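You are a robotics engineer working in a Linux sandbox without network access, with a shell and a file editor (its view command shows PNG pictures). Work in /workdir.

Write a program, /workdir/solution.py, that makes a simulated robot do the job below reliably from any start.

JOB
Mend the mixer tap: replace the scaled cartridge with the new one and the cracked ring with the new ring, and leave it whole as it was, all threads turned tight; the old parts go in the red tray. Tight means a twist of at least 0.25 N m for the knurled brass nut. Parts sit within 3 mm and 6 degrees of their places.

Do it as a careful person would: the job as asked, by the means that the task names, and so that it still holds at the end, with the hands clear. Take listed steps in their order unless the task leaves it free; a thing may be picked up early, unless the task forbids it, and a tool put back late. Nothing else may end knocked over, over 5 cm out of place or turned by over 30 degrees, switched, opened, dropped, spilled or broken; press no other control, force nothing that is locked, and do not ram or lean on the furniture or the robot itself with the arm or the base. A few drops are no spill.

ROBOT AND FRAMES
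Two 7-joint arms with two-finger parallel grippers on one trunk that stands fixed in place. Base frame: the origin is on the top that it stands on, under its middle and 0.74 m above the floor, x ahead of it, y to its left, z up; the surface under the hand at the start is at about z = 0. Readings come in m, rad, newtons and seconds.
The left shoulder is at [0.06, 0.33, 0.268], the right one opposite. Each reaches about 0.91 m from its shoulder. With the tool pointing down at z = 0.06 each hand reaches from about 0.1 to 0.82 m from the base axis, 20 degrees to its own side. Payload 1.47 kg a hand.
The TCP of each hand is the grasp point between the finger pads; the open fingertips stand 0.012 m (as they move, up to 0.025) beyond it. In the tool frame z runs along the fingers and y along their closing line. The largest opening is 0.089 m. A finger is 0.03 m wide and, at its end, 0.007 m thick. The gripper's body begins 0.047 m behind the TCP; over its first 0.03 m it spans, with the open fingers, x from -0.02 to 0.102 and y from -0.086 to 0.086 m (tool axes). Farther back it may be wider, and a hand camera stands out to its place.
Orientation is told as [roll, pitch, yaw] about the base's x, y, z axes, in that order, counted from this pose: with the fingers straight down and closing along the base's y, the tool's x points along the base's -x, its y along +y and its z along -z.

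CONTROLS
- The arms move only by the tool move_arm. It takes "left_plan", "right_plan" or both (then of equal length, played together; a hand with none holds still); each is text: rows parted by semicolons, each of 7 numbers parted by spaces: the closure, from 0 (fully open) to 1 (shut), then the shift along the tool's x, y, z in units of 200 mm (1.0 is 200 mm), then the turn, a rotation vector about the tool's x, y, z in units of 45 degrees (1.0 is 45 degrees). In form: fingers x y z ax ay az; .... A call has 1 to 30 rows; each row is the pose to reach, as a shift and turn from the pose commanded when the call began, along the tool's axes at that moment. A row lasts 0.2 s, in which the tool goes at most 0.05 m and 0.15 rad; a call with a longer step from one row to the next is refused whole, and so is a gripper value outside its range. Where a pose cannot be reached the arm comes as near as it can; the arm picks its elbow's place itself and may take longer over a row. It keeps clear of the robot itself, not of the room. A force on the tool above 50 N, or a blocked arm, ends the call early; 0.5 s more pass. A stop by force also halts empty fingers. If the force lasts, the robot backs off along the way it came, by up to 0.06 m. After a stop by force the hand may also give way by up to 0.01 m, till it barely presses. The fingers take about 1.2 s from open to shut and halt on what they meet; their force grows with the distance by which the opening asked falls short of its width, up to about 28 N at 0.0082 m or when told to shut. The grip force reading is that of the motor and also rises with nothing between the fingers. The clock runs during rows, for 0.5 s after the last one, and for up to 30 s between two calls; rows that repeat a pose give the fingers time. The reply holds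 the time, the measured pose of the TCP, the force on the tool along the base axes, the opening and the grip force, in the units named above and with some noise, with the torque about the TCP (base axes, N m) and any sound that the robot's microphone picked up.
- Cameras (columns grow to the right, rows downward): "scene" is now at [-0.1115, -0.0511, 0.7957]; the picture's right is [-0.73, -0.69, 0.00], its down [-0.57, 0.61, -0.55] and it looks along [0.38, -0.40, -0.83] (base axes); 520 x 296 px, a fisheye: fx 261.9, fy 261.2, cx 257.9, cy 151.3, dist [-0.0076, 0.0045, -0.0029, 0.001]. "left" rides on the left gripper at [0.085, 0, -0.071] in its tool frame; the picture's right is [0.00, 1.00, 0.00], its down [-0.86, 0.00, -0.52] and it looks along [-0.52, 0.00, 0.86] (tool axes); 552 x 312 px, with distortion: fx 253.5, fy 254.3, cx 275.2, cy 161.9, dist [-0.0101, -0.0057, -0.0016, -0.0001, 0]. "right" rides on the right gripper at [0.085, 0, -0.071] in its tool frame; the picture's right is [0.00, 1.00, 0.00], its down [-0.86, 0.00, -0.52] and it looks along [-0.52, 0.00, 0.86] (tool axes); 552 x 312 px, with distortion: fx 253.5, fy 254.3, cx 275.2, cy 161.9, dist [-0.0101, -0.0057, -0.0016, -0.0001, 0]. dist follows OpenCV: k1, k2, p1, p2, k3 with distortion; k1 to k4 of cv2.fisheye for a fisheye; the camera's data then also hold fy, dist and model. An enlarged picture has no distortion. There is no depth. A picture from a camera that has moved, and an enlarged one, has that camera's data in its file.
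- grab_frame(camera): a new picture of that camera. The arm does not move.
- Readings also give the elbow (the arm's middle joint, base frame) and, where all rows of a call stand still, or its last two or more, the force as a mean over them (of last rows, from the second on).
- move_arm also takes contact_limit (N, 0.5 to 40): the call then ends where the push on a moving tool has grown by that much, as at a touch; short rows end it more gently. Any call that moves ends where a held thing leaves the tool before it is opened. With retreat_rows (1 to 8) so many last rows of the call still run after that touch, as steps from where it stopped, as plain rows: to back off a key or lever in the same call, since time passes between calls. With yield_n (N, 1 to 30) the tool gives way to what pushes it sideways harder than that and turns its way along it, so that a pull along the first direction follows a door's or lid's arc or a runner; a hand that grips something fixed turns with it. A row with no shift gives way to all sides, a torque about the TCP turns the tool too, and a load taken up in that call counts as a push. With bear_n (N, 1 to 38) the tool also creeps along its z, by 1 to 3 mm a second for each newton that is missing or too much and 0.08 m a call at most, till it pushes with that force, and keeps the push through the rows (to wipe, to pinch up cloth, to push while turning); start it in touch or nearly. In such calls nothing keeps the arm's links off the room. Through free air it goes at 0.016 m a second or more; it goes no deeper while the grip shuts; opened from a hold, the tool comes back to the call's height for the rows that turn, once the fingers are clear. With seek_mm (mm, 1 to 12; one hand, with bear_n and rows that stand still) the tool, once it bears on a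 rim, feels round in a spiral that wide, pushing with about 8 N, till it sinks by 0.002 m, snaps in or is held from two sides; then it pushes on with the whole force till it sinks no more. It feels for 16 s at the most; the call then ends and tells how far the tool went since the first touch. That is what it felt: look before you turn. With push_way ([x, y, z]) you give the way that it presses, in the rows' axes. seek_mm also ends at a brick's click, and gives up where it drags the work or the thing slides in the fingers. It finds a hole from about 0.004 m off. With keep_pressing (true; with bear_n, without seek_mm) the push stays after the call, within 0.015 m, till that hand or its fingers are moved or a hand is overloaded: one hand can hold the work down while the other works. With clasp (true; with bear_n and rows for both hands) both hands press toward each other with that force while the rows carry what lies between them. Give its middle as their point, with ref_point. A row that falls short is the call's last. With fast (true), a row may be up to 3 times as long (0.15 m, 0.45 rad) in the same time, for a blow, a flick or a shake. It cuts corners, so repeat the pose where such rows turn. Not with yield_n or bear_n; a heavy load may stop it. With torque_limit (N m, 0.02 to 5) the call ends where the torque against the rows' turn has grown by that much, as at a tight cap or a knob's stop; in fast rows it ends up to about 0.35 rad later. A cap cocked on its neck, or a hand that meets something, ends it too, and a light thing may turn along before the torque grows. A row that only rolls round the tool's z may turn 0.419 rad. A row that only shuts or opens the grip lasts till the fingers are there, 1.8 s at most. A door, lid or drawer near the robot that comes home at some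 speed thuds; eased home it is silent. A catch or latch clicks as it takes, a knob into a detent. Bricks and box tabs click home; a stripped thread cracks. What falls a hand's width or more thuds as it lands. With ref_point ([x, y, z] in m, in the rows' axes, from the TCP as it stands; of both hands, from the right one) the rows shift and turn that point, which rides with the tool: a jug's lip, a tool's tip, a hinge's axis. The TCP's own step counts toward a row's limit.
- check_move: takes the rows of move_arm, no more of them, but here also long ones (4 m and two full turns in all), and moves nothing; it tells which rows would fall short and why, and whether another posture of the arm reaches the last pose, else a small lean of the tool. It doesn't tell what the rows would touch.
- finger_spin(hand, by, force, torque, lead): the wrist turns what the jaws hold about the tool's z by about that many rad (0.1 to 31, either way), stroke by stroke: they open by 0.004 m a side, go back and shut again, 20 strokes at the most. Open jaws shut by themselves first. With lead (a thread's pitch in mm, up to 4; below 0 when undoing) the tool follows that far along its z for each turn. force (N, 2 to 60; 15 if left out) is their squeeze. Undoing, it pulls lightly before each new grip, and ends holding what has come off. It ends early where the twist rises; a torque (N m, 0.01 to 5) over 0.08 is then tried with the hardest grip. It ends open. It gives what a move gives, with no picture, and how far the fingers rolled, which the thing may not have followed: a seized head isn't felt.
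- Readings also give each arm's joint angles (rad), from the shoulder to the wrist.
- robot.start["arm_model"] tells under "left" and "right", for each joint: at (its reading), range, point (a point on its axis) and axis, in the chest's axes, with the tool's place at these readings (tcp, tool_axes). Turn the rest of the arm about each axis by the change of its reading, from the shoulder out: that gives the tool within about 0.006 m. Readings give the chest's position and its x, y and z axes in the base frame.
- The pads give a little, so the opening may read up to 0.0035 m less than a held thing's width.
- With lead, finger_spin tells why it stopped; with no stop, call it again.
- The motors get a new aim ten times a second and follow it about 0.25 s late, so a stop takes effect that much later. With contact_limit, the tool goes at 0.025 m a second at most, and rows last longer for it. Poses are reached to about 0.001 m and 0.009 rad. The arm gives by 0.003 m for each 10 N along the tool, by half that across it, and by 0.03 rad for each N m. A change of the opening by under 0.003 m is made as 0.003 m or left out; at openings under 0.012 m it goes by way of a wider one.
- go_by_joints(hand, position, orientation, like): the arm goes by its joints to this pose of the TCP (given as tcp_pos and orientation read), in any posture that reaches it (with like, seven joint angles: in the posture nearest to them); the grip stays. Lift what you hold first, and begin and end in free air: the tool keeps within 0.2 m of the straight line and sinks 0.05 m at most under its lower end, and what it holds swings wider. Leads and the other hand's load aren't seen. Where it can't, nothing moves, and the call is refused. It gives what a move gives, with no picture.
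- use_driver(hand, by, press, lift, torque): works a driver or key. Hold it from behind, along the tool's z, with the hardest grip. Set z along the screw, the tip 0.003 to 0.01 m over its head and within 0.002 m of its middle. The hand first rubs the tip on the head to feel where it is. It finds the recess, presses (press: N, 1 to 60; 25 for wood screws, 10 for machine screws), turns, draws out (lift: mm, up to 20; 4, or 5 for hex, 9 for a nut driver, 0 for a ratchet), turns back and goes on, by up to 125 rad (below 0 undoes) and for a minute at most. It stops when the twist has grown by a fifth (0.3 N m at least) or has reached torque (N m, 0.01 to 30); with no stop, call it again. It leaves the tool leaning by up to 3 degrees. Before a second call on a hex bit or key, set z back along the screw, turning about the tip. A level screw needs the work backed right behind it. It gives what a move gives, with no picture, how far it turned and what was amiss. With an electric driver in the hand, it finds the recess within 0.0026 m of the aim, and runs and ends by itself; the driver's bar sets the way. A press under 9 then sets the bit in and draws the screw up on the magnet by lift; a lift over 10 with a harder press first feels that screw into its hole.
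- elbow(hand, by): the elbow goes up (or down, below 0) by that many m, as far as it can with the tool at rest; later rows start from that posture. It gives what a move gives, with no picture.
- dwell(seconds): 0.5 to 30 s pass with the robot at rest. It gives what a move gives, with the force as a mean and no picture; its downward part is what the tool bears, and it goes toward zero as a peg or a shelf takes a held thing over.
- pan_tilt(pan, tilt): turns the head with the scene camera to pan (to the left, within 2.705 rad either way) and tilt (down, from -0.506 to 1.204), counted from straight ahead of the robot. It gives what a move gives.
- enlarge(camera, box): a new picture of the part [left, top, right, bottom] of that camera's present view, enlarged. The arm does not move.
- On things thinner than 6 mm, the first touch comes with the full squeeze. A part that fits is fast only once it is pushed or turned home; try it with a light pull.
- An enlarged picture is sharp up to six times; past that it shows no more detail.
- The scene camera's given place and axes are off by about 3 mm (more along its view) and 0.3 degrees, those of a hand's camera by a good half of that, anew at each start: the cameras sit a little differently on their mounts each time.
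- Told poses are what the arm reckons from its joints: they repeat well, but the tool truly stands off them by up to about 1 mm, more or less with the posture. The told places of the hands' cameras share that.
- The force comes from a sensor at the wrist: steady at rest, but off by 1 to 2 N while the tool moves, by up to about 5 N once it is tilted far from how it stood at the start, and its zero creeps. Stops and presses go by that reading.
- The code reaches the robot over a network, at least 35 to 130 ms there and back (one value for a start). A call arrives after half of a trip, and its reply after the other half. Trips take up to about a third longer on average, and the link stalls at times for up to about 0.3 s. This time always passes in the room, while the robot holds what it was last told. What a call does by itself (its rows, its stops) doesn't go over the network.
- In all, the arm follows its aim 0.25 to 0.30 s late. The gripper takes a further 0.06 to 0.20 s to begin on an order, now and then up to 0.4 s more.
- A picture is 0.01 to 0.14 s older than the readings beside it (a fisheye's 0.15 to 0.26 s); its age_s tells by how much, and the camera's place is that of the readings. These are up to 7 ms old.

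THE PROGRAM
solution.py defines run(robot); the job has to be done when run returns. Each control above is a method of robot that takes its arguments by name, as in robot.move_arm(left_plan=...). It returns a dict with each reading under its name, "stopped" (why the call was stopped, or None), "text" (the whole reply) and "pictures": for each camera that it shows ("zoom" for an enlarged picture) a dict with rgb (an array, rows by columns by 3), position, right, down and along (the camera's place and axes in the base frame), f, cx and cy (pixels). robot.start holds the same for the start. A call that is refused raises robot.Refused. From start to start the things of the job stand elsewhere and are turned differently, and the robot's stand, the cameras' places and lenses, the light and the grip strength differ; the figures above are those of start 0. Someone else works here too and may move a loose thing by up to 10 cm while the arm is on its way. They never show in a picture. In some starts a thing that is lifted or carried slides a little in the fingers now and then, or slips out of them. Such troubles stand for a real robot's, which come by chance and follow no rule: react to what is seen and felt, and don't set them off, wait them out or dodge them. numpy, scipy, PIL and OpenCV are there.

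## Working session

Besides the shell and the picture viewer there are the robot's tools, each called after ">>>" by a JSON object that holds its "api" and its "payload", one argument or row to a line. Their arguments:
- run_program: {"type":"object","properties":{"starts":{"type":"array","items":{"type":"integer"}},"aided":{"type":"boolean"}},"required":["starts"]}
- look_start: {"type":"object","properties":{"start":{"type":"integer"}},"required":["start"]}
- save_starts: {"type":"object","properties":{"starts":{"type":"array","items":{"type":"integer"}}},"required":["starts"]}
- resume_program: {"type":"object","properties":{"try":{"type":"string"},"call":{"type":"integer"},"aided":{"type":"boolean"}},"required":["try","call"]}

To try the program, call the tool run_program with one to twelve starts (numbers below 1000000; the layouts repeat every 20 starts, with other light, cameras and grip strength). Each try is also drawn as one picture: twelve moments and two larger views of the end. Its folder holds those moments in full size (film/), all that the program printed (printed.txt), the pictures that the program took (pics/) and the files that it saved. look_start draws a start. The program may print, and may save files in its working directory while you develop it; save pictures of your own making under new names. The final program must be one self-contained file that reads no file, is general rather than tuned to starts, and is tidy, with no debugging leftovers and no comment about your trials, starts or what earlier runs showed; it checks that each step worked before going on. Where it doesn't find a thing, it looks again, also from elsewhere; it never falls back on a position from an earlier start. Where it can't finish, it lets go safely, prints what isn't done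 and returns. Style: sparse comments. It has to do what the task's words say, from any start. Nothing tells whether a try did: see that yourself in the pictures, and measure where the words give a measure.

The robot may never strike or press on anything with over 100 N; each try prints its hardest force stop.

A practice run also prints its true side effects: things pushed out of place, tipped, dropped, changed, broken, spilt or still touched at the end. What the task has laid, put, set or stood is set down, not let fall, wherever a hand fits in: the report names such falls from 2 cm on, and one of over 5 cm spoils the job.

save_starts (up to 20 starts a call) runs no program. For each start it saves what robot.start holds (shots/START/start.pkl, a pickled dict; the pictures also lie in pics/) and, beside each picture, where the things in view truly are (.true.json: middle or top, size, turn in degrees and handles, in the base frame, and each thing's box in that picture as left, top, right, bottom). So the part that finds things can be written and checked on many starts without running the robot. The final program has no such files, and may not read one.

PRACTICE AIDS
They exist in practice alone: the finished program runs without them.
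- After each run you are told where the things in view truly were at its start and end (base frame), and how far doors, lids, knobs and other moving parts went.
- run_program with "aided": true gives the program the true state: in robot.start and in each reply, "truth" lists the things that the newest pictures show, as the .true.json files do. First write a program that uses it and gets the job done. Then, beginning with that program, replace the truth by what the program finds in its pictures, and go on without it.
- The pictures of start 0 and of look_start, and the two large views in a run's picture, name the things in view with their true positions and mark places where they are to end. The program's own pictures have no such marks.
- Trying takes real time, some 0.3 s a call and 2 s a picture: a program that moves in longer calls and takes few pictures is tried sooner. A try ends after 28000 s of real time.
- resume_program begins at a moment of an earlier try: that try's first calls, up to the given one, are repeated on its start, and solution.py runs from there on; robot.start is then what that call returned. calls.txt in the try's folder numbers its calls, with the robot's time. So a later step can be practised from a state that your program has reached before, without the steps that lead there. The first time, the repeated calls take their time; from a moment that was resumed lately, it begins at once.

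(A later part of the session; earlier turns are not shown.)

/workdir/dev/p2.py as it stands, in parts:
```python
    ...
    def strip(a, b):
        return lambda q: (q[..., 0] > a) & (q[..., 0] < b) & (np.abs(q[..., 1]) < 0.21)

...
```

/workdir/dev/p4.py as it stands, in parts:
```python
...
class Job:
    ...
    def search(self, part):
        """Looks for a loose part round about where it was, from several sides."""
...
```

>>> {"api": "run_program", "payload": {
  "starts": [1,4,13,10,17],
  "aided": true
}}

```text
start 1: the program ran to its end; ended at 704 s after 377 calls; force stops 0; side effects: none; picture: runs/016_start1/film.png
truly, at the start (base frame, m): mixer tap body middle [0.219, 0.055, 0.054], turned -74.0 degrees; new cartridge middle [0.279, 0.34, 0.037], turned -82.0 degrees; new ring middle [0.291, 0.271, 0.008], turned -82.0 degrees; chrome cover middle [0.202, 0.114, 0.113], turned -74.0 degrees; chrome lever middle [0.212, 0.08, 0.147], turned -74.0 degrees; scrap tray top [0.266, -0.251, 0.004], turned -85.0 degrees; parts tray middle [0.286, 0.306, 0.006], turned -82.0 degrees; leaflet middle [0.514, 0.026, 0.133], turned -82.0 degrees; red tray middle [0.266, -0.251, 0.013], turned -85.0 degrees
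truly, at the end (base frame, m): mixer tap body middle [0.215, 0.057, 0.054], turned -73.0 degrees; knurled brass nut middle [0.197, 0.117, 0.111], turned -127.0 degrees; chrome cover middle [0.197, 0.117, 0.113], turned -77.0 degrees; chrome lever middle [0.207, 0.083, 0.147], turned -74.0 degrees; scaled cartridge middle [0.259, -0.211, 0.037], turned -90.0 degrees; cracked ring middle [0.263, -0.257, 0.008], turned -149.0 degrees; scrap tray top [0.266, -0.251, 0.004], turned -85.0 degrees; parts tray middle [0.286, 0.306, 0.006], turned -82.0 degrees; leaflet middle [0.514, 0.026, 0.133], turned -82.0 degrees; red tray middle [0.266, -0.251, 0.013], turned -85.0 degrees
282 Miss the left hand was stopped on its way
318 Miss the left hand was stopped on its way
377 Miss the tap does not look as it should
^^^^^^^^^
  File "solution.py", line 831, in sight_tap
    raise Miss("the tap does not look as it should")
<run_path>.Miss: the tap does not look as it should

real 935 sim 704.4 calls 377

start 4: the program ran to its end; ended at 836 s after 448 calls; force stops 0; side effects: none; picture: runs/016_start4/film.png
truly, at the start (base frame, m): mixer tap body middle [0.23, -0.192, 0.054], turned -116.0 degrees; new cartridge middle [0.261, 0.148, 0.037], turned -86.0 degrees; new ring middle [0.268, 0.078, 0.008], turned -86.0 degrees; chrome cover middle [0.257, -0.137, 0.113], turned -116.0 degrees; chrome lever middle [0.242, -0.168, 0.147], turned -116.0 degrees; leaflet middle [0.473, -0.22, 0.133], turned -85.0 degrees; red tray middle [0.247, -0.453, 0.013], turned -101.0 degrees; parts tray middle [0.265, 0.113, 0.006], turned -86.0 degrees
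truly, at the end (base frame, m): mixer tap body middle [0.229, -0.193, 0.054], turned -115.0 degrees; new cartridge middle [0.254, -0.136, 0.111], turned -116.0 degrees; new ring middle [0.256, -0.137, 0.116], turned -101.0 degrees; chrome cover middle [0.255, -0.137, 0.113], turned -139.0 degrees; chrome lever middle [0.24, -0.169, 0.147], turned -116.0 degrees; scaled cartridge middle [0.251, -0.409, 0.037], turned 180.0 degrees; scrap tray top [0.247, -0.453, 0.004], turned -101.0 degrees; leaflet middle [0.473, -0.22, 0.133], turned -85.0 degrees; parts tray middle [0.265, 0.113, 0.006], turned -86.0 degrees; red tray middle [0.247, -0.453, 0.013], turned -101.0 degrees; red towel middle [0.349, 0.49, 0.023], its own corners [[0.388, 0.52, 0.006], [0.394, 0.607, 0.015], [0.361, 0.477, 0.056], [0.271, 0.373, 0.001]], 20% lying open
264 Miss the right hand was stopped on its way
294 Miss the right hand was stopped on its way
338 Miss the right hand was stopped on its way
362 Miss the right hand was stopped on its way
371 Miss the cover is not where it was
377 Miss the cover is not where it was
448 Miss the tap does not look as it should
^^^^^^^^^
  File "solution.py", line 831, in sight_tap
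    raise Miss("the tap does not look as it should")
<run_path>.Miss: the tap does not look as it should

real 1067 sim 835.9 calls 448

start 13: the program ran to its end; ended at 1153 s after 546 calls; force stops 0; side effects: none; picture: runs/016_start13/film.png
truly, at the start (base frame, m): mixer tap body middle [0.339, 0.012, 0.054], turned -140.0 degrees; new cartridge middle [0.385, 0.347, 0.037], turned -79.0 degrees; new ring middle [0.399, 0.279, 0.008], turned -79.0 degrees; chrome cover middle [0.386, 0.051, 0.113], turned -140.0 degrees; chrome lever middle [0.359, 0.029, 0.147], turned -140.0 degrees; scrap tray top [0.396, -0.224, 0.004], turned -90.0 degrees; red tray middle [0.396, -0.224, 0.013], turned -90.0 degrees; leaflet middle [0.588, 0.079, 0.133], turned -87.0 degrees; parts tray middle [0.393, 0.313, 0.006], turned -79.0 degrees
truly, at the end (base frame, m): mixer tap body middle [0.329, 0.019, 0.054], turned -133.0 degrees; new cartridge middle [0.371, 0.065, 0.111], turned -134.0 degrees; new ring middle [0.372, 0.064, 0.116], turned -89.0 degrees; knurled brass nut middle [0.372, 0.064, 0.111], turned 129.0 degrees; chrome cover middle [0.372, 0.064, 0.113], turned -147.0 degrees; chrome lever middle [0.303, 0.137, 0.014], turned -120.0 degrees; scaled cartridge middle [0.397, -0.264, 0.037], turned 180.0 degrees; cracked ring middle [0.401, -0.223, 0.008], turned -93.0 degrees; scrap tray top [0.396, -0.224, 0.004], turned -90.0 degrees; leaflet middle [0.588, 0.079, 0.133], turned -87.0 degrees; parts tray middle [0.393, 0.313, 0.006], turned -79.0 degrees; red tray middle [0.396, -0.224, 0.013], turned -90.0 degrees
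289 Miss the nut is not home
374 Miss the left hand was stopped on its way
401 Miss the left hand was stopped on its way
429 Miss the left hand was stopped on its way
458 Miss the left hand was stopped on its way
486 Miss the left hand was stopped on its way
517 Miss the left hand was stopped on its way
546 Miss the left hand was stopped on its way
^^
  File "solution.py", line 598, in play
    raise Miss(f"the {self.hand} hand was stopped on its way")
<run_path>.Miss: the left hand was stopped on its way

real 1646 sim 1152.8 calls 546

start 10: the program ran to its end; ended at 1016 s after 392 calls; force stops 0; side effects: none; picture: runs/016_start10/film.png
truly, at the start (base frame, m): mixer tap body middle [0.32, -0.323, 0.054], turned -138.0 degrees; new cartridge middle [0.371, -0.01, 0.037], turned -100.0 degrees; new ring middle [0.361, -0.079, 0.008], turned -100.0 degrees; chrome cover middle [0.366, -0.281, 0.113], turned -138.0 degrees; chrome lever middle [0.34, -0.305, 0.147], turned -138.0 degrees; scrap tray top [0.336, -0.563, 0.004], turned -120.0 degrees; red tray middle [0.336, -0.563, 0.013], turned -120.0 degrees; parts tray middle [0.367, -0.044, 0.006], turned -100.0 degrees; leaflet middle [0.565, -0.298, 0.133], turned -87.0 degrees
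truly, at the end (base frame, m): mixer tap body middle [0.321, -0.327, 0.054], turned -125.0 degrees; new cartridge middle [0.356, -0.276, 0.111], turned -126.0 degrees; new ring middle [0.358, -0.277, 0.116], turned -131.0 degrees; chrome cover middle [0.357, -0.277, 0.113], turned -121.0 degrees; chrome lever middle [0.337, -0.305, 0.147], turned -126.0 degrees; scaled cartridge middle [0.355, -0.523, 0.037], turned 180.0 degrees; scrap tray top [0.336, -0.563, 0.004], turned -120.0 degrees; leaflet middle [0.565, -0.298, 0.133], turned -87.0 degrees; parts tray middle [0.367, -0.044, 0.006], turned -100.0 degrees
97 Slipped it slipped out of the fingers
292 Miss the right hand was stopped on its way
342 Miss the lever is not home
392 Trouble the lever is not to be found
~~~~^^^^^^
  File "solution.py", line 924, in recover
    raise Trouble(f"the {part.name} is not to be found")
<run_path>.Trouble: the lever is not to be found

real 1312 sim 1014.6 calls 392

start 17: the program ran to its end; ended at 821 s after 429 calls; force stops 0; side effects: none; picture: runs/016_start17/film.png
truly, at the start (base frame, m): mixer tap body middle [0.309, 0.107, 0.054], turned -48.0 degrees; new cartridge middle [0.361, 0.367, 0.037], turned -95.0 degrees; new ring middle [0.356, 0.298, 0.008], turned -95.0 degrees; chrome cover middle [0.267, 0.153, 0.113], turned -48.0 degrees; chrome lever middle [0.291, 0.127, 0.147], turned -48.0 degrees; scrap tray top [0.306, -0.246, 0.004], turned -103.0 degrees; parts tray middle [0.359, 0.332, 0.006], turned -95.0 degrees; leaflet middle [0.568, 0.084, 0.133], turned -97.0 degrees; red tray middle [0.306, -0.246, 0.013], turned -103.0 degrees
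truly, at the end (base frame, m): mixer tap body middle [0.301, 0.112, 0.054], turned -47.0 degrees; knurled brass nut middle [0.259, 0.158, 0.111], turned 48.0 degrees; chrome cover middle [0.259, 0.158, 0.113], turned -58.0 degrees; chrome lever middle [0.183, 0.066, 0.014], turned -30.0 degrees; scaled cartridge middle [0.312, -0.209, 0.037], turned -75.0 degrees; cracked ring middle [0.303, -0.254, 0.008], turned -108.0 degrees; scrap tray top [0.306, -0.246, 0.004], turned -103.0 degrees; parts tray middle [0.359, 0.332, 0.006], turned -95.0 degrees; leaflet middle [0.568, 0.084, 0.133], turned -97.0 degrees; red tray middle [0.306, -0.246, 0.013], turned -103.0 degrees
259 Miss the left hand was stopped on its way
287 Miss the left hand was stopped on its way
316 Miss the left hand was stopped on its way
342 Miss the left hand was stopped on its way
371 Miss the left hand was stopped on its way
400 Miss the left hand was stopped on its way
429 Miss the left hand was stopped on its way
^^
  File "solution.py", line 598, in play
    raise Miss(f"the {self.hand} hand was stopped on its way")
<run_path>.Miss: the left hand was stopped on its way

real 1128 sim 821.0 calls 429
```

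```bash
cd /workdir && sed -i 's|s/push_on\[:\\/\]//|s/fit_on[:\\/]//; s/\\[[-.0-9]*, [-.0-9]*, \\([-.0-9]*\\)\\] F/y\\1 F/|' dev/lg; grep -h -B2 "RAISE Miss the .* was stopped" runs/016_start{1,17}/log.txt | grep "^[0-9]" | cut -c1-330 | head -3; dev/lg 016_start1 272 283; echo; dev/lg 016_start1 363 377 | head -30
```

```text
281 569.7 fit_on/feel_for:cover l  {'bear_n': 38} [0.201, 0.1141, 0.1556] [0.002, -0.002, 2.349] F [-14.3, 8.5, 40.0] M [0.38, 0.52, -0.02] g 0.0229 7
282 570.7 fit_on/feel_for:cover l   [0.2012, 0.1169, 0.1568] [-0.002, 0.0, 2.349] F [-0.1, -0.9, 0.1] M [0.15, -0.03, 0.0] g 0.0245 0 stopped in row 1 (left hand): the held thing left the tool; the commanded pose is now the measured one
317 622.7 fit_on/feel_for:cover l  {'bear_n': 38} [0.1987, 0.1145, 0.1554] [-0.007, -0.002, 2.354] F [-10.2, 14.3, 42.5] M [0.66, 0.18, 0.01] g 0.0232 6 heard: snap
272 542.4 offer:cover l [.2017,.1169,.1806] y2.353 F [.1,-.7,.0] M [.11,.0,.0] g .0533 27
 TRUTH cover [.202,.116,.167] -74.0 0 [.149,.185]
273 544.7 offer:cover l {'cl': 4} [.2018,.1169,.154] y2.353 F [-.3,-.9,.2] M [.14,-.06,-.01] g .0533 27 CONTACT9
 TRUTH cover [.202,.116,.14] -75.0 3 [.121,.16]
 fit cover (201.5 117.3 122.0 y-74.3 s0.00) -> (202.5 116.4 122.0 y-74.3 s0.28)
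 fit cover (201.5 117.3 116.0 y-74.3 s0.00) -> (200.7 118.4 120.0 y-74.3 s0.42)
275 557.2 offer:cover l {'bear_n': 9,'seek_mm': 3} [.1975,.1168,.1266] y2.351 F [.0,-.9,.8] M [.15,-.06,.01] g .0533 26 the left tool went since the first touch: [-.0036,-.0001,-.0036] heard
 TRUTH mixer tap body [.216,.057,.054] -73.0 0 [.0,.107]
 TRUTH new cartridge [.197,.116,.111] -73.0 0 [.078,.144]
 TRUTH new ring [.198,.116,.116] -129.0 0 [.112,.12]
 TRUTH nut [.198,.116,.111] -127.0 0 [.098,.124]
 TRUTH cover [.198,.116,.113] -76.0 0 [.095,.131]
276 560.4 push_in:cover l {'bear_n': 8} [.1975,.1168,.1266] y2.353 F [-2.5,2.9,8.6] M [.19,.0,.06] g .0533 27
277 562.2 cover/let_go l [.1975,.1168,.1266] y2.353 F [-.2,-.9,.5] M [.14,-.04,.01] g .076 0
278 563.6 feel_for:cover/travel l [.2011,.1174,.1659] y2.348 F [.1,-.5,-.3] M [.09,.0,-.01] g .076 0
279 565.2 feel_for:cover l [.2011,.1174,.1658] y2.348 F [.0,-.6,-.3] M [.09,.0,.0] g .0245 0
280 566.7 feel_for:cover l {'cl': 4} [.201,.1172,.156] y2.348 F [-.8,-.8,1.0] M [.11,-.02,.01] g .0245 0 CONTACT4
281 569.7 feel_for:cover l {'bear_n': 38} [.201,.1141,.1556] y2.349 F [-14.3,8.5,40.0] M [.38,.52,-.02] g .0229 7
282 570.7 feel_for:cover l [.2012,.1169,.1568] y2.349 F [-.1,-.9,.1] M [.15,-.03,.0] g .0245 0 stopped in row 1 (left hand): the held thing left the tool; the commanded pose is now the measu
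 RAISE Miss the left hand was stopped on its way feel_for:cover
283 572.0 pick/recover/feel_for:cover/travel l [.201,.117,.2163] y2.349 F [-.4,-1.0,-.1] M [.15,-.06,.0] g .0239 0

363 685.5 offer:lever l {'cl': 4} [.1977,.117,.1616] y1.864 F [-.3,-.6,.5] M [.11,-.05,.01] g .038 28 CONTACT6
 TRUTH lever [.207,.083,.148] -74.0 0 [.134,.162]
364 688.8 push_in:lever l {'bear_n': 15} [.1981,.1164,.1616] y1.862 F [-4.3,3.6,13.7] M [.17,.0,.02] g .038 28
365 690.8 lever/let_go l [.198,.1165,.1616] y1.864 F [-.7,-.5,.1] M [.07,-.1,.01] g .0599 0
366 692.0 feel_for:lever/travel l [.1976,.1191,.188] y1.864 F [-.6,-.9,.3] M [.14,-.09,.0] g .0599 0
367 693.6 feel_for:lever l [.197,.1188,.1888] y1.864 F [-.5,-.5,.0] M [.08,-.08,.0] g .0 16
368 695.0 feel_for:lever l {'cl': 4} [.1971,.1186,.1807] y1.864 F [-.8,-.3,1.1] M [.05,-.11,.01] g .0 16 CONTACT4
369 697.4 feel_for:lever l {'bear_n': 38} [.1973,.1184,.1795] y1.862 F [-12.3,17.5,39.2] M [.51,.16,-.01] g .0 22 heard: snap
370 698.2 feel_for:lever l [.1973,.1185,.1826] y1.864 F [-.6,-.4,.2] M [.07,-.09,.02] g .0 16
371 699.4 sight_tap/travel l [.1974,.1179,.1908] y1.864 F [-.2,-.8,.1] M [.12,-.03,.0] g .0 16
 find_dots (197.7 117.8 133.0 y-73.1 s0.00) -> None
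373 700.7 sight_tap/travel l [.1981,.1181,.1957] y1.864 F [-.5,-.8,.0] M [.11,-.08,.01] g .0 16
 find_dots (197.7 117.8 133.0 y-73.1 s0.00) -> None
375 703.2 sight_tap/travel l [.1975,.118,.1965] y3.065 F [-.8,-.8,.2] M [.13,-.13,.01] g .0 16
376 704.4 sight_tap/travel l [.1976,.1179,.1981] y3.063 F [-.3,-.7,.3] M [.1,-.05,.0] g .0 16
 find_dots (197.7 117.8 133.0 y-73.1 s0.00) -> None
 RAISE Miss the tap does not look as it should sight_tap
Traceback (most recent call last):
 File "solution.py",line 1227,in run
 try: job.work();print('finished')
 ~~~~~~~~^^
 File "solution.py",line 1169,in work
 self.sight_tap(self.arm.yaw)
 ~~~~~~~~~~~~~~^^^^^^^^^^^^^^
 File "solution.py",line 831,in sight_tap
 raise Miss("the tap does not look as it should")
<run_path>.Miss: the tap does not look as it should

fix left [ .1 -.1 -1.2 .6 -.8 -.6]
fix right [0. 0. 0. 0. 0. 0.]
```

```bash
cd /workdir && for s in 1 4 13 10 17; do echo "== $s"; grep -A3 "screw_on" runs/016_start$s/log.txt | grep "screw_on\|TRUTH mixer" | python3 -c "
import sys,re
o=[]
for l in sys.stdin:
    if 'TRUTH' in l: o.append('TAP'+re.search(r'\] (\S+) ',l)[1]);continue
    if 'finger_spin' in l: o.append('\nSPIN z'+re.findall(r'\[([^]]*)\]',l)[0].split()[-1]+' '+l[l.index('fingers rolled'):].strip()[16:110]+'\n');continue
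    v=re.findall(r'\[([^]]*)\]',l);o.append(v[1].split()[-1]+':'+v[3].split()[-1])
print(' '.join(o)[:900])"; done; echo; for s in 1 4 13 10 17; do grep -h "feel_for.*\(contact_limit\|bear_n\)" runs/016_start$s/log.txt | python3 -c "
import sys,re
o=[]
for l in sys.stdin:
    v=re.findall(r'\[([^]]*)\]',l);o.append(re.search(r'feel_for:(\S+)',l)[1][-4:]+('B' if 'bear_n' in l else '')+v[0].split()[-1][1:]+('!' if 'snap' in l else ''))
print(' '.join(o))"; done
```

```text
== 1

SPIN z0.1262 16.581 strokes: 6
 
SPIN z0.125 2.164 strokes: 3 stopped: the twist at the wrist rose to the torque asked for
 2.521:-0.01 2.521:-0.01 2.491:0.01 2.464:-0.01 2.447:0.14 2.422:0.19 2.403:0.26 2.38:0.29 2.356:0.4 2.335:0.51 2.306:0.46 2.292:0.67 2.266:0.8
== 4

SPIN z0.1255 18.815 strokes: 8 stopped: the twist at the wrist rose to the torque asked for
 -2.005:0.01 -2.007:-0.02 -2.019:0.17 -2.044:0.2 -2.073:0.27 -2.089:0.32 -2.113:0.42 -2.145:0.34 -2.163:0.57 -2.19:0.45 -2.205:0.66 -2.227:0.69 -2.25:0.84
== 13

SPIN z0.1292 18.326 strokes: 7
 
SPIN z0.1289 0.175 strokes: 2 stopped: the twist at the wrist rose to the torque asked for
 TAP-137.0 2.794:0.01 2.799:0.1 2.78:0.27 2.761:0.33 2.735:0.48 2.711:0.46 2.692:0.65 2.668:0.66 2.637:0.6 2.614:0.59 2.592:0.57 2.561:0.46 2.539:0.5 2.508:0.42 2.478:0.35 2.458:0.43 2.43:0.42 2.403:0.35 2.382:0.36 2.355:0.33 2.328:0.29 2.304:0.34 2.281:0.37 2.264:0.65 2.241:0.64 2.215:0.71 2.19:0.59 2.162:0.52 2.135:0.5 2.108:0.47 2.084:0.43 2.053:0.38 2.028:0.37 2.003:0.32 1.974:0.31 1.953:0.3 1.934:0.43 1.909:0.51 1.885:0.48 1.868:0.61 1.834:0.53 1.806:0.5 
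SPIN z0.1281 16.947 strokes: 6
 
SPIN z0.1278 1.693 strokes: 3 stopped: the twist at the wrist rose to the torque asked for
 TAP-137.0 2.799:0.01 2.801:-0.01 2.791:0.49 2.766:0.49 2.742:0.5 2.714:0.51 2.695:0.51 2.662:0.44 2.637:0.4 2.615:0.39 2.585:0.38 2.555:0.33 2.534:0.3 2.506:0.29 2.48:0.2 2.457:0.2 2.43
== 10

SPIN z0.128 17.453 strokes: 7
 
SPIN z0.1272 2.321 strokes: 3 stopped: the twist at the wrist rose to the torque asked for
 -2.742:0.02 -2.606:0.0 -2.606:0.03 -2.625:0.24 -2.651:0.14 -2.67:0.26 -2.693:0.35 -2.712:0.54 -2.742:0.54 -2.765:0.43 -2.793:0.41 -2.817:0.4 -2.845:0.45 -2.871:0.41 -2.897:0.33 -2.918:0.34 -2.948:0.31 -2.974:0.22 -3.002:0.1 -3.023:0.28 -3.047:0.43 -3.068:0.7 -3.084:0.76
== 17

SPIN z0.1272 17.802 strokes: 7
 TAP-49.0 
SPIN z0.1265 0.698 strokes: 2 stopped: the twist at the wrist rose to the torque asked for
 2.796:0.01 2.794:0.14 2.786:0.36 2.758:0.28 2.728:0.29 2.7:0.21 2.677:0.13 2.658:0.37 2.634:0.43 2.608:0.39 2.587:0.51 2.567:0.7 2.547:0.82

idge.1687 idgeB.1684 ring.1454 nut.1489 over.156 overB.1556 over.1562 over.1569 overB.1554! over.1557 over.1569 overB.1556! ever.1807 everB.1795!
idge.1687 idgeB.1684 ring.1452 nut.1489 over.157 overB.1555! over.1556 over.1571 overB.1546! over.1556 over.1815 overB.1798 over.1802 over.1808 over.1567 overB.1555! ever.1805 everB.1795!
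idge.1685 idgeB.1681 ring.1453 nut.1485 nut.1488 over.1568 overB.1547! over.1555 over.1568 overB.1553! over.1554 over.1566 overB.1553! over.1556 over.1568 overB.1554! over.1554 over.1567 overB.1555! over.1557 over.157 overB.1553! over.1556 over.1567 overB.1553!
nut.1542 idge.1682 idgeB.1678 ring.1446 nut.1482 over.1563 overB.1553! over.155 over.1563 overB.155! ever.179 ever.1789
idge.1681 idgeB.168 ring.145 nut.1486 over.1564 overB.1546! over.1554 over.1567 overB.1551! over.1554 over.1567 overB.155! over.1555 over.1565 overB.155! over.1553 over.1565 overB.155! over.1554 over.1565 overB.1547! over.1553 over.1567 overB.1541!
```

```bash
cd /workdir && dev/lg 016_start10 95 106 170 | grep -v "^ fit" | head -24; echo ...; dev/lg 016_start10 328 352 170 | grep -v travel | head -40
```

```text
95 243.1 put_aside/pick/pull_off:nut r [.365,-.281,.1414] y0.611 F [-.1,.3,-.9] M [-.04,.0,.01] g .0458 27
 TRUTH nut [.365,-.281,.12] -149.0 0 [.107,.133]
96 244.0 put_aside/pick/pull_off:nut r [.3651,-.281,.1437] y0.611 F [.2,.5,-1.0] M [-.07,.03,.01] g .0458 28
 TRUTH nut [.365,-.281,.122] -149.0 0 [.109,.135]
97 245.2 put_aside/park/set_down:nut/travel r [.3659,-.2807,.2012] y0.608 F [.4,.3,.0] M [-.05,.05,.0] g .0311 1 stopped in row 2 (right hand): the held thing left the to
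 TRUTH nut [.366,-.281,.117] -148.0 0 [.104,.13]
 RAISE Slipped it slipped out of the fingers put_aside/park/set_down:nut/travel
98 247.1 r [.366,-.2806,.2011] y0.607 F [.3,.4,-.1] M [-.06,.04,.01] g .0679 0
99 251.8 put_aside/pick/recover/feel_for:nut/travel r [.365,-.281,.2008] y-2.068 F [.1,.4,-.1] M [-.05,.02,.01] g .0679 0
100 256.5 put_aside/pick/recover/feel_for:nut/travel r [.3647,-.2817,.2008] y1.541 F [.2,.6,.0] M [-.1,.02,.01] g .0679 0
101 258.6 put_aside/pick/recover/feel_for:nut/travel r [.3642,-.2816,.2017] y0.605 F [.0,.6,.0] M [-.09,.0,.01] g .0679 0
102 259.8 put_aside/pick/recover/feel_for:nut/travel r [.364,-.2816,.2093] y0.609 F [.2,.2,-.1] M [-.03,.04,.01] g .0679 0
103 261.5 put_aside/pick/recover/feel_for:nut r [.364,-.2816,.2091] y0.609 F [.2,.0,.1] M [.01,.03,.01] g .0241 0
104 265.4 put_aside/pick/recover/feel_for:nut r {'cl': 4} [.3645,-.2817,.1542] y0.609 F [-.3,.6,.8] M [-.08,.02,.01] g .0241 0 CONTACT16
105 266.3 put_aside/pick/recover/feel_for:nut r [.3634,-.2816,.1739] y0.609 F [.2,.2,.0] M [-.03,.04,.0] g .0241 0
106 267.2 put_aside/pick:nut/sight_tap/travel r [.3636,-.282,.2002] y0.609 F [.1,.6,.1] M [-.08,.03,.01] g .0241 0
...
328 928.1 pick:lever r [.2719,-.18,.0276] y-2.096 F [.5,.3,.6] M [-.07,.06,.02] g .0381 28
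 TRUTH lever [.254,-.21,.185] -120.0 0 [.171,.2]
 TRUTH lever [.352,-.353,.185] -126.0 3 [.168,.202]
 TRUTH lever [.352,-.353,.18] -126.0 3 [.163,.198]
 fit cover (355.8 -277.4 95.0 y-125.1 s0.00) -> (355.7 -277.7 95.0 y-125.1 s0.25)
 fit lever (372.0 -325.0 168.5 y-125.0 s0.00) -> (371.8 -325.4 168.5 y-125.0 s0.46)
 fit lever (372.0 -325.0 162.5 y-125.0 s0.00) -> (371.8 -325.3 168.5 y-125.0 s0.47)
 TRUTH lever [.336,-.306,.181] -126.0 3 [.163,.198]
335 937.4 offer:lever r [.3552,-.2778,.176] y-2.183 F [.5,.6,-.5] M [-.08,.05,.01] g .0381 28
 TRUTH lever [.336,-.306,.161] -126.0 3 [.144,.178]
336 939.4 offer:lever r {'cl': 4} [.3567,-.2774,.1619] y-2.183 F [.0,.5,1.5] M [-.03,-.06,.01] g .0381 28 CONTACT6
 TRUTH lever [.337,-.305,.149] -126.0 0 [.134,.163]
337 942.7 push_in:lever r {'bear_n': 15} [.3564,-.2775,.1606] y-2.182 F [-7.4,-1.3,14.5] M [-.07,.14,.02] g .0381 28 heard: snap
 TRUTH lever [.337,-.305,.147] -126.0 0 [.133,.161]
338 944.6 lever/let_go r [.3563,-.2775,.1605] y-2.182 F [.2,.5,.2] M [-.08,.02,.01] g .0598 0
340 947.5 feel_for:lever r [.3556,-.2777,.1883] y-2.183 F [.2,.5,.0] M [-.09,.01,.01] g .0 23
341 949.1 feel_for:lever r {'cl': 4} [.3561,-.2777,.179] y-2.183 F [-.2,.7,.7] M [-.13,.06,.01] g .0 22 CONTACT5
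342 950.0 feel_for:lever r [.3558,-.2776,.1993] y-2.183 F [.6,.4,.2] M [-.06,.08,.01] g .0 22
 RAISE Miss the lever is not home lever
344 952.2 pick/recover/feel_for:lever r [.3559,-.2775,.2416] y-2.183 F [.4,.4,.4] M [-.07,.05,.01] g .0 22
345 956.6 pick/recover/feel_for:lever r {'cl': 4} [.3561,-.2773,.1789] y-2.183 F [.4,.8,.7] M [-.13,.07,.0] g .0 23 CONTACT18
346 957.5 pick/recover/feel_for:lever r [.3559,-.2775,.1995] y-2.183 F [.2,.7,.5] M [-.12,.02,.01] g .0 23
 find_dots (279.6 -293.5 .0 y0.0 s0.00) -> None
 find_dots (332.9 -575.0 .0 y0.0 s0.00) -> None
 find_dots (327.4 -552.4 .0 y0.0 s0.00) -> None
```

```bash
cd /workdir && wc -l dev/*.py && cat dev/p1.py
```

```text
    70 dev/base.py
    28 dev/bias.py
    26 dev/cal.py
     8 dev/cal2.py
    15 dev/dat.py
    23 dev/e1.py
    27 dev/e2.py
    24 dev/e3.py
    10 dev/e4.py
    46 dev/e5.py
    18 dev/e6.py
    80 dev/e7.py
    11 dev/mont.py
   266 dev/p1.py
   224 dev/p2.py
   150 dev/p3.py
   530 dev/p4.py
   463 dev/p4_v1.py
    65 dev/plan.py
    17 dev/shw.py
    60 dev/spy.py
    29 dev/t1.py
     1 dev/t2.py
    93 dev/vis.py
  2284 total
"""Mends the mixer tap: strips it, swaps the cartridge and the ring, and builds it up again."""
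from dataclasses import dataclass
from typing import Callable

import cv2
import numpy as np
from scipy import ndimage as ndi
from scipy.optimize import least_squares
from scipy.spatial.transform import Rotation

PI = np.pi
DOWN = np.diag([-1.0, 1.0, -1.0])
FULL_GAP = 0.0889


class Trouble(Exception):
    """The job cannot go on."""


class Miss(Trouble):
    """A step did not work, and may be tried again."""


class Slipped(Miss):
    """The held part has left the fingers."""


# ---------------------------------------------------------------- geometry

def unit(angle):
    return np.array([np.cos(angle), np.sin(angle)])


def bearing(v):
    return np.arctan2(v[1], v[0])


def wrap(angle):
    return (angle + PI) % (2 * PI) - PI


def about_z(angle):
    return Rotation.from_euler("z", angle).as_matrix()


def turned(xy, angle):
    return about_z(angle)[:2, :2] @ xy


def whole(angle, sides):
    """The angle rounded to whole steps of a shape with so many sides."""
    return round(angle * sides / (2 * PI)) * 2 * PI / sides


def pointing_down(yaw, pitch=0.0):
    return Rotation.from_euler("yz", [pitch, yaw]).as_matrix() @ DOWN


def yaw_of(R):
    return np.arctan2(-R[0, 1], R[1, 1])


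def grid(*axes):
    return np.stack(np.meshgrid(*axes, indexing="ij"), -1)


def steps(half, step):
    n = np.ceil(half / step - 1e-9)
    return np.arange(-n, n + 1) * step


# ---------------------------------------------------------------- pictures

class View:
    """A picture of a hand camera; `fix` corrects the camera's shift and turn on its mount."""

    def __init__(self, picture, fix=np.zeros(6)):
        self.picture = picture
        axes = np.array([picture["right"], picture["down"], picture["along"]], float).T
        self.place = np.array(picture["position"], float) + axes @ fix[:3]
        self.axes = axes @ Rotation.from_rotvec(fix[3:]).as_matrix()
        self.f = np.array([picture["f"], picture.get("fy", picture["f"])])
        self.middle = np.array([picture["cx"], picture["cy"]])
        self.dist = np.array(picture.get("dist", np.zeros(5)), float)
        self._edges = None

    def distort(self, q):
        k1, k2, p1, p2, k3 = self.dist
        if not self.dist.any():
            return q
        x, y = q[..., 0], q[..., 1]
        r = np.minimum(x * x + y * y, 2.5)
        gain = 1 + r * (k1 + r * (k2 + r * k3))
        return np.stack([x * gain + 2 * p1 * x * y + p2 * (r + 2 * x * x),
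                         y * gain + 2 * p2 * x * y + p1 * (r + 2 * y * y)], -1)

    def pixel(self, points):
        q = (np.asarray(points) - self.place) @ self.axes
        return self.distort(q[..., :2] / np.maximum(q[..., 2:], 1e-3)) * self.f + self.middle

    def point(self, pixel, z):
        """Where the pixel's ray meets the level z."""
        seen = (np.asarray(pixel, float) - self.middle) / self.f
        q = seen.copy()
        for _ in range(4):
            q += seen - self.distort(q)
        ray = self.axes @ [*q, 1]
        return (self.place + ray * (z - self.place[2]) / ray[2])[:2]

    def sample(self, image, points):
        uv = self.pixel(points).astype(np.float32)
        inside = ((uv > 0) & (uv < np.array(image.shape[1::-1]) - 1)).all(-1)
        return cv2.remap(image, uv[..., 0], uv[..., 1], cv2.INTER_LINEAR), inside

    def level(self, image, xy, z):
        return self.sample(image, np.dstack([xy, np.full(xy.shape[:2], z)]))

    def log_rgb(self, blur):
        return cv2.GaussianBlur(np.log(self.picture["rgb"].astype(np.float32) + 20), (0, 0), blur)

    def fingers(self):
        """The pixels that the open fingers may cover."""
        rows, columns = self.picture["rgb"].shape[:2]
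        q = (grid(np.arange(rows), np.arange(columns))[..., ::-1] - self.middle) / self.f
        x, y = np.abs(q[..., 0]), q[..., 1]
        return (y > 0.14) & (x > 0.33) & (x < 0.42 + y)

    def edges(self):
        """Thin edges as vectors of twice the gradient's angle, about 1 long where clear."""
        if self._edges is None:
            image = self.log_rgb(1.1)
            gx, gy = cv2.Sobel(image, -1, 1, 0), cv2.Sobel(image, -1, 0, 1)
            xx, yy, xy = (gx * gx).sum(2), (gy * gy).sum(2), (gx * gy).sum(2)
            power = xx + yy
            ridge = (power / (cv2.dilate(power, np.ones((3, 3))) + 1e-9)) ** 1.5
            weight = ridge / (power + 6 * np.median(power) + 1e-4)
            self._edges = np.dstack([xx - yy, 2 * xy]) * weight[..., None]
        return self._edges


# Outlines are rows of a point (m) and a tangent, drawn in mm from the middle of a part's foot
# for a camera at `eye` in the part's frame.

def arc(r, z, middle=0.0, half=180, centre=(0, 0), squash=1.0):
    t = middle + np.radians(np.linspace(-half, half, max(5, int(half * r / 25))))
    points = np.c_[centre[0] + r * np.cos(t), centre[1] + squash * r * np.sin(t), 0 * t + z]
    return np.c_[points / 1000, -np.sin(t), squash * np.cos(t), 0 * t]


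def line(a, b):
    way = np.subtract(b, a)
    points = np.linspace(a, b, max(4, int(np.linalg.norm(way) / 0.8)))
    return np.c_[points / 1000, np.tile(way / np.linalg.norm(way), (len(points), 1))]


def flanks(r, z0, z1, eye):
    spread = np.arccos(min(1.0, r / np.hypot(*eye[:2])))
    feet = [r * unit(bearing(eye) + side * spread) for side in (-1, 1)]
    return np.vstack([line([*foot, z0], [*foot, z1]) for foot in feet])


def block(x0, x1, y0, y1, z0, z1, eye):
    corners = np.array([[x0, y0], [x1, y0], [x1, y1], [x0, y1]])
    lines = []
    for a, b in zip(corners, np.roll(corners, -1, 0)):
        lines.append(line([*a, z1], [*b, z1]))
        outward = unit(bearing(b - a) - PI / 2)
        if outward @ unit(bearing(eye[:2] - a)) > 0.25:
            lines += [line([*a, z0], [*b, z0]), line([*a, z0], [*a, z1]), line([*b, z0], [*b, z1])]
    return np.vstack(lines)


def lever_outline(eye):
    dots = [arc(5.65, 24, centre=(0, y), squash=0.485) for y in (-3.25, 3.25)]
    return np.vstack(2 * dots + [arc(19, 0, bearing(eye), 60), flanks(19, 2, 18, eye)])


def cover_outline(eye):
    return np.vstack([arc(9, 36), arc(9, 36), arc(27, 0, bearing(eye), 55), flanks(27, 2, 22, eye)])


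def nut_outline(eye):
    near = bearing(eye)
    return np.vstack([arc(11, 26), arc(11, 26), arc(22.75, 25.6, near + PI, 110),
                      arc(23, 0.5, near, 55)])


def ring_outline(eye):
    near = bearing(eye)
    return np.vstack([arc(17, 8), arc(11.45, 8), arc(10.5, 7.05), arc(17, 0, near, 55)])


def neck_outline(eye):
    near = bearing(eye)
    return np.vstack([arc(9, 44, near, 70), arc(10, 43, near, 130), arc(10, 34, near, 80),
                      arc(14.4, 34, near, 130)])


def barrel_outline(eye):
    return np.vstack([neck_outline(eye), flanks(15, 3, 32, eye), arc(15, 1.5, bearing(eye), 60)])


def shoulder_outline(eye):
    return np.vstack([arc(15, 33), arc(10, 43)])


def keys_outline(eye):
    lug = block(-3, 3, -18.3, -15, 23, 28.7, eye)
    return np.vstack([block(-4.5, 4.5, -4.5, 4.5, 44, 65.8, eye), lug, lug])


def stem_outline(eye):
    return np.vstack([neck_outline(eye), keys_outline(eye)])


def cartridge_outline(eye):
    return np.vstack([barrel_outline(eye), keys_outline(eye)])


def collar_outline(eye):
    near = bearing(eye)
    cheeks = [line([x, -14.9, 0], [x, -18.4, 0]) for x in (-4.1, 4.1)]
    return np.vstack(3 * cheeks + [arc(16.65, 0, PI / 2, 165), arc(18, 0, PI / 2, 165)])


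def support(view, field, outline, yaw, places):
    """How well edges bear out the outline at each of the places, from 0 to about 0.7."""
    R = about_z(yaw)
    points, middle = outline[:, :3] @ R.T, places.mean(0)
    way = view.pixel(points + middle + 1e-4 * outline[:, 3:] @ R.T) - view.pixel(points + middle)
    along = unit(2 * bearing(way.T)).T
    scores = []
    for some in np.array_split(places, 1 + len(places) // 2000):
        found, inside = view.sample(field, some[:, None] + points)
        scores.append(-((found * along).sum(-1) * inside).mean(1))
    return np.concatenate(scores)


@dataclass
class Pose:
    place: np.ndarray
    yaw: float = 0.0
    score: float = 0.0

    @property
    def xy(self):
        return self.place[:2]


def fit(view, draw, guess, span, turn=0.0, step=0.0006):
    """The best pose of an outline within `span` and `turn` of the guess, coarse to fine."""
    place, yaw, span = np.array(guess.place, float), guess.yaw, np.array(span, float)
    pixels = view.f[0] / np.linalg.norm(place - view.place)
    while True:
        blur = max(0.7, 0.5 * step * pixels)
        field = cv2.GaussianBlur(view.edges(), (0, 0), blur) * (1.25 * blur)
        places = place + grid(*[steps(half, step) for half in span]).reshape(-1, 3)
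        yaws = yaw + steps(turn, step / 0.012)
        scores = np.array([support(view, field, draw(1000 * (view.place - place) @ about_z(y)), y, places)
                           for y in yaws])
        i, j = np.unravel_index(scores.argmax(), scores.shape)
        place, yaw = places[j], yaws[i]
        if step < 1e-4:
            return Pose(place, yaw, scores[i, j])
        span, turn = np.minimum(span, 2.2 * step), min(turn, 1.5 * step / 0.012)
        step /= 2.6
```

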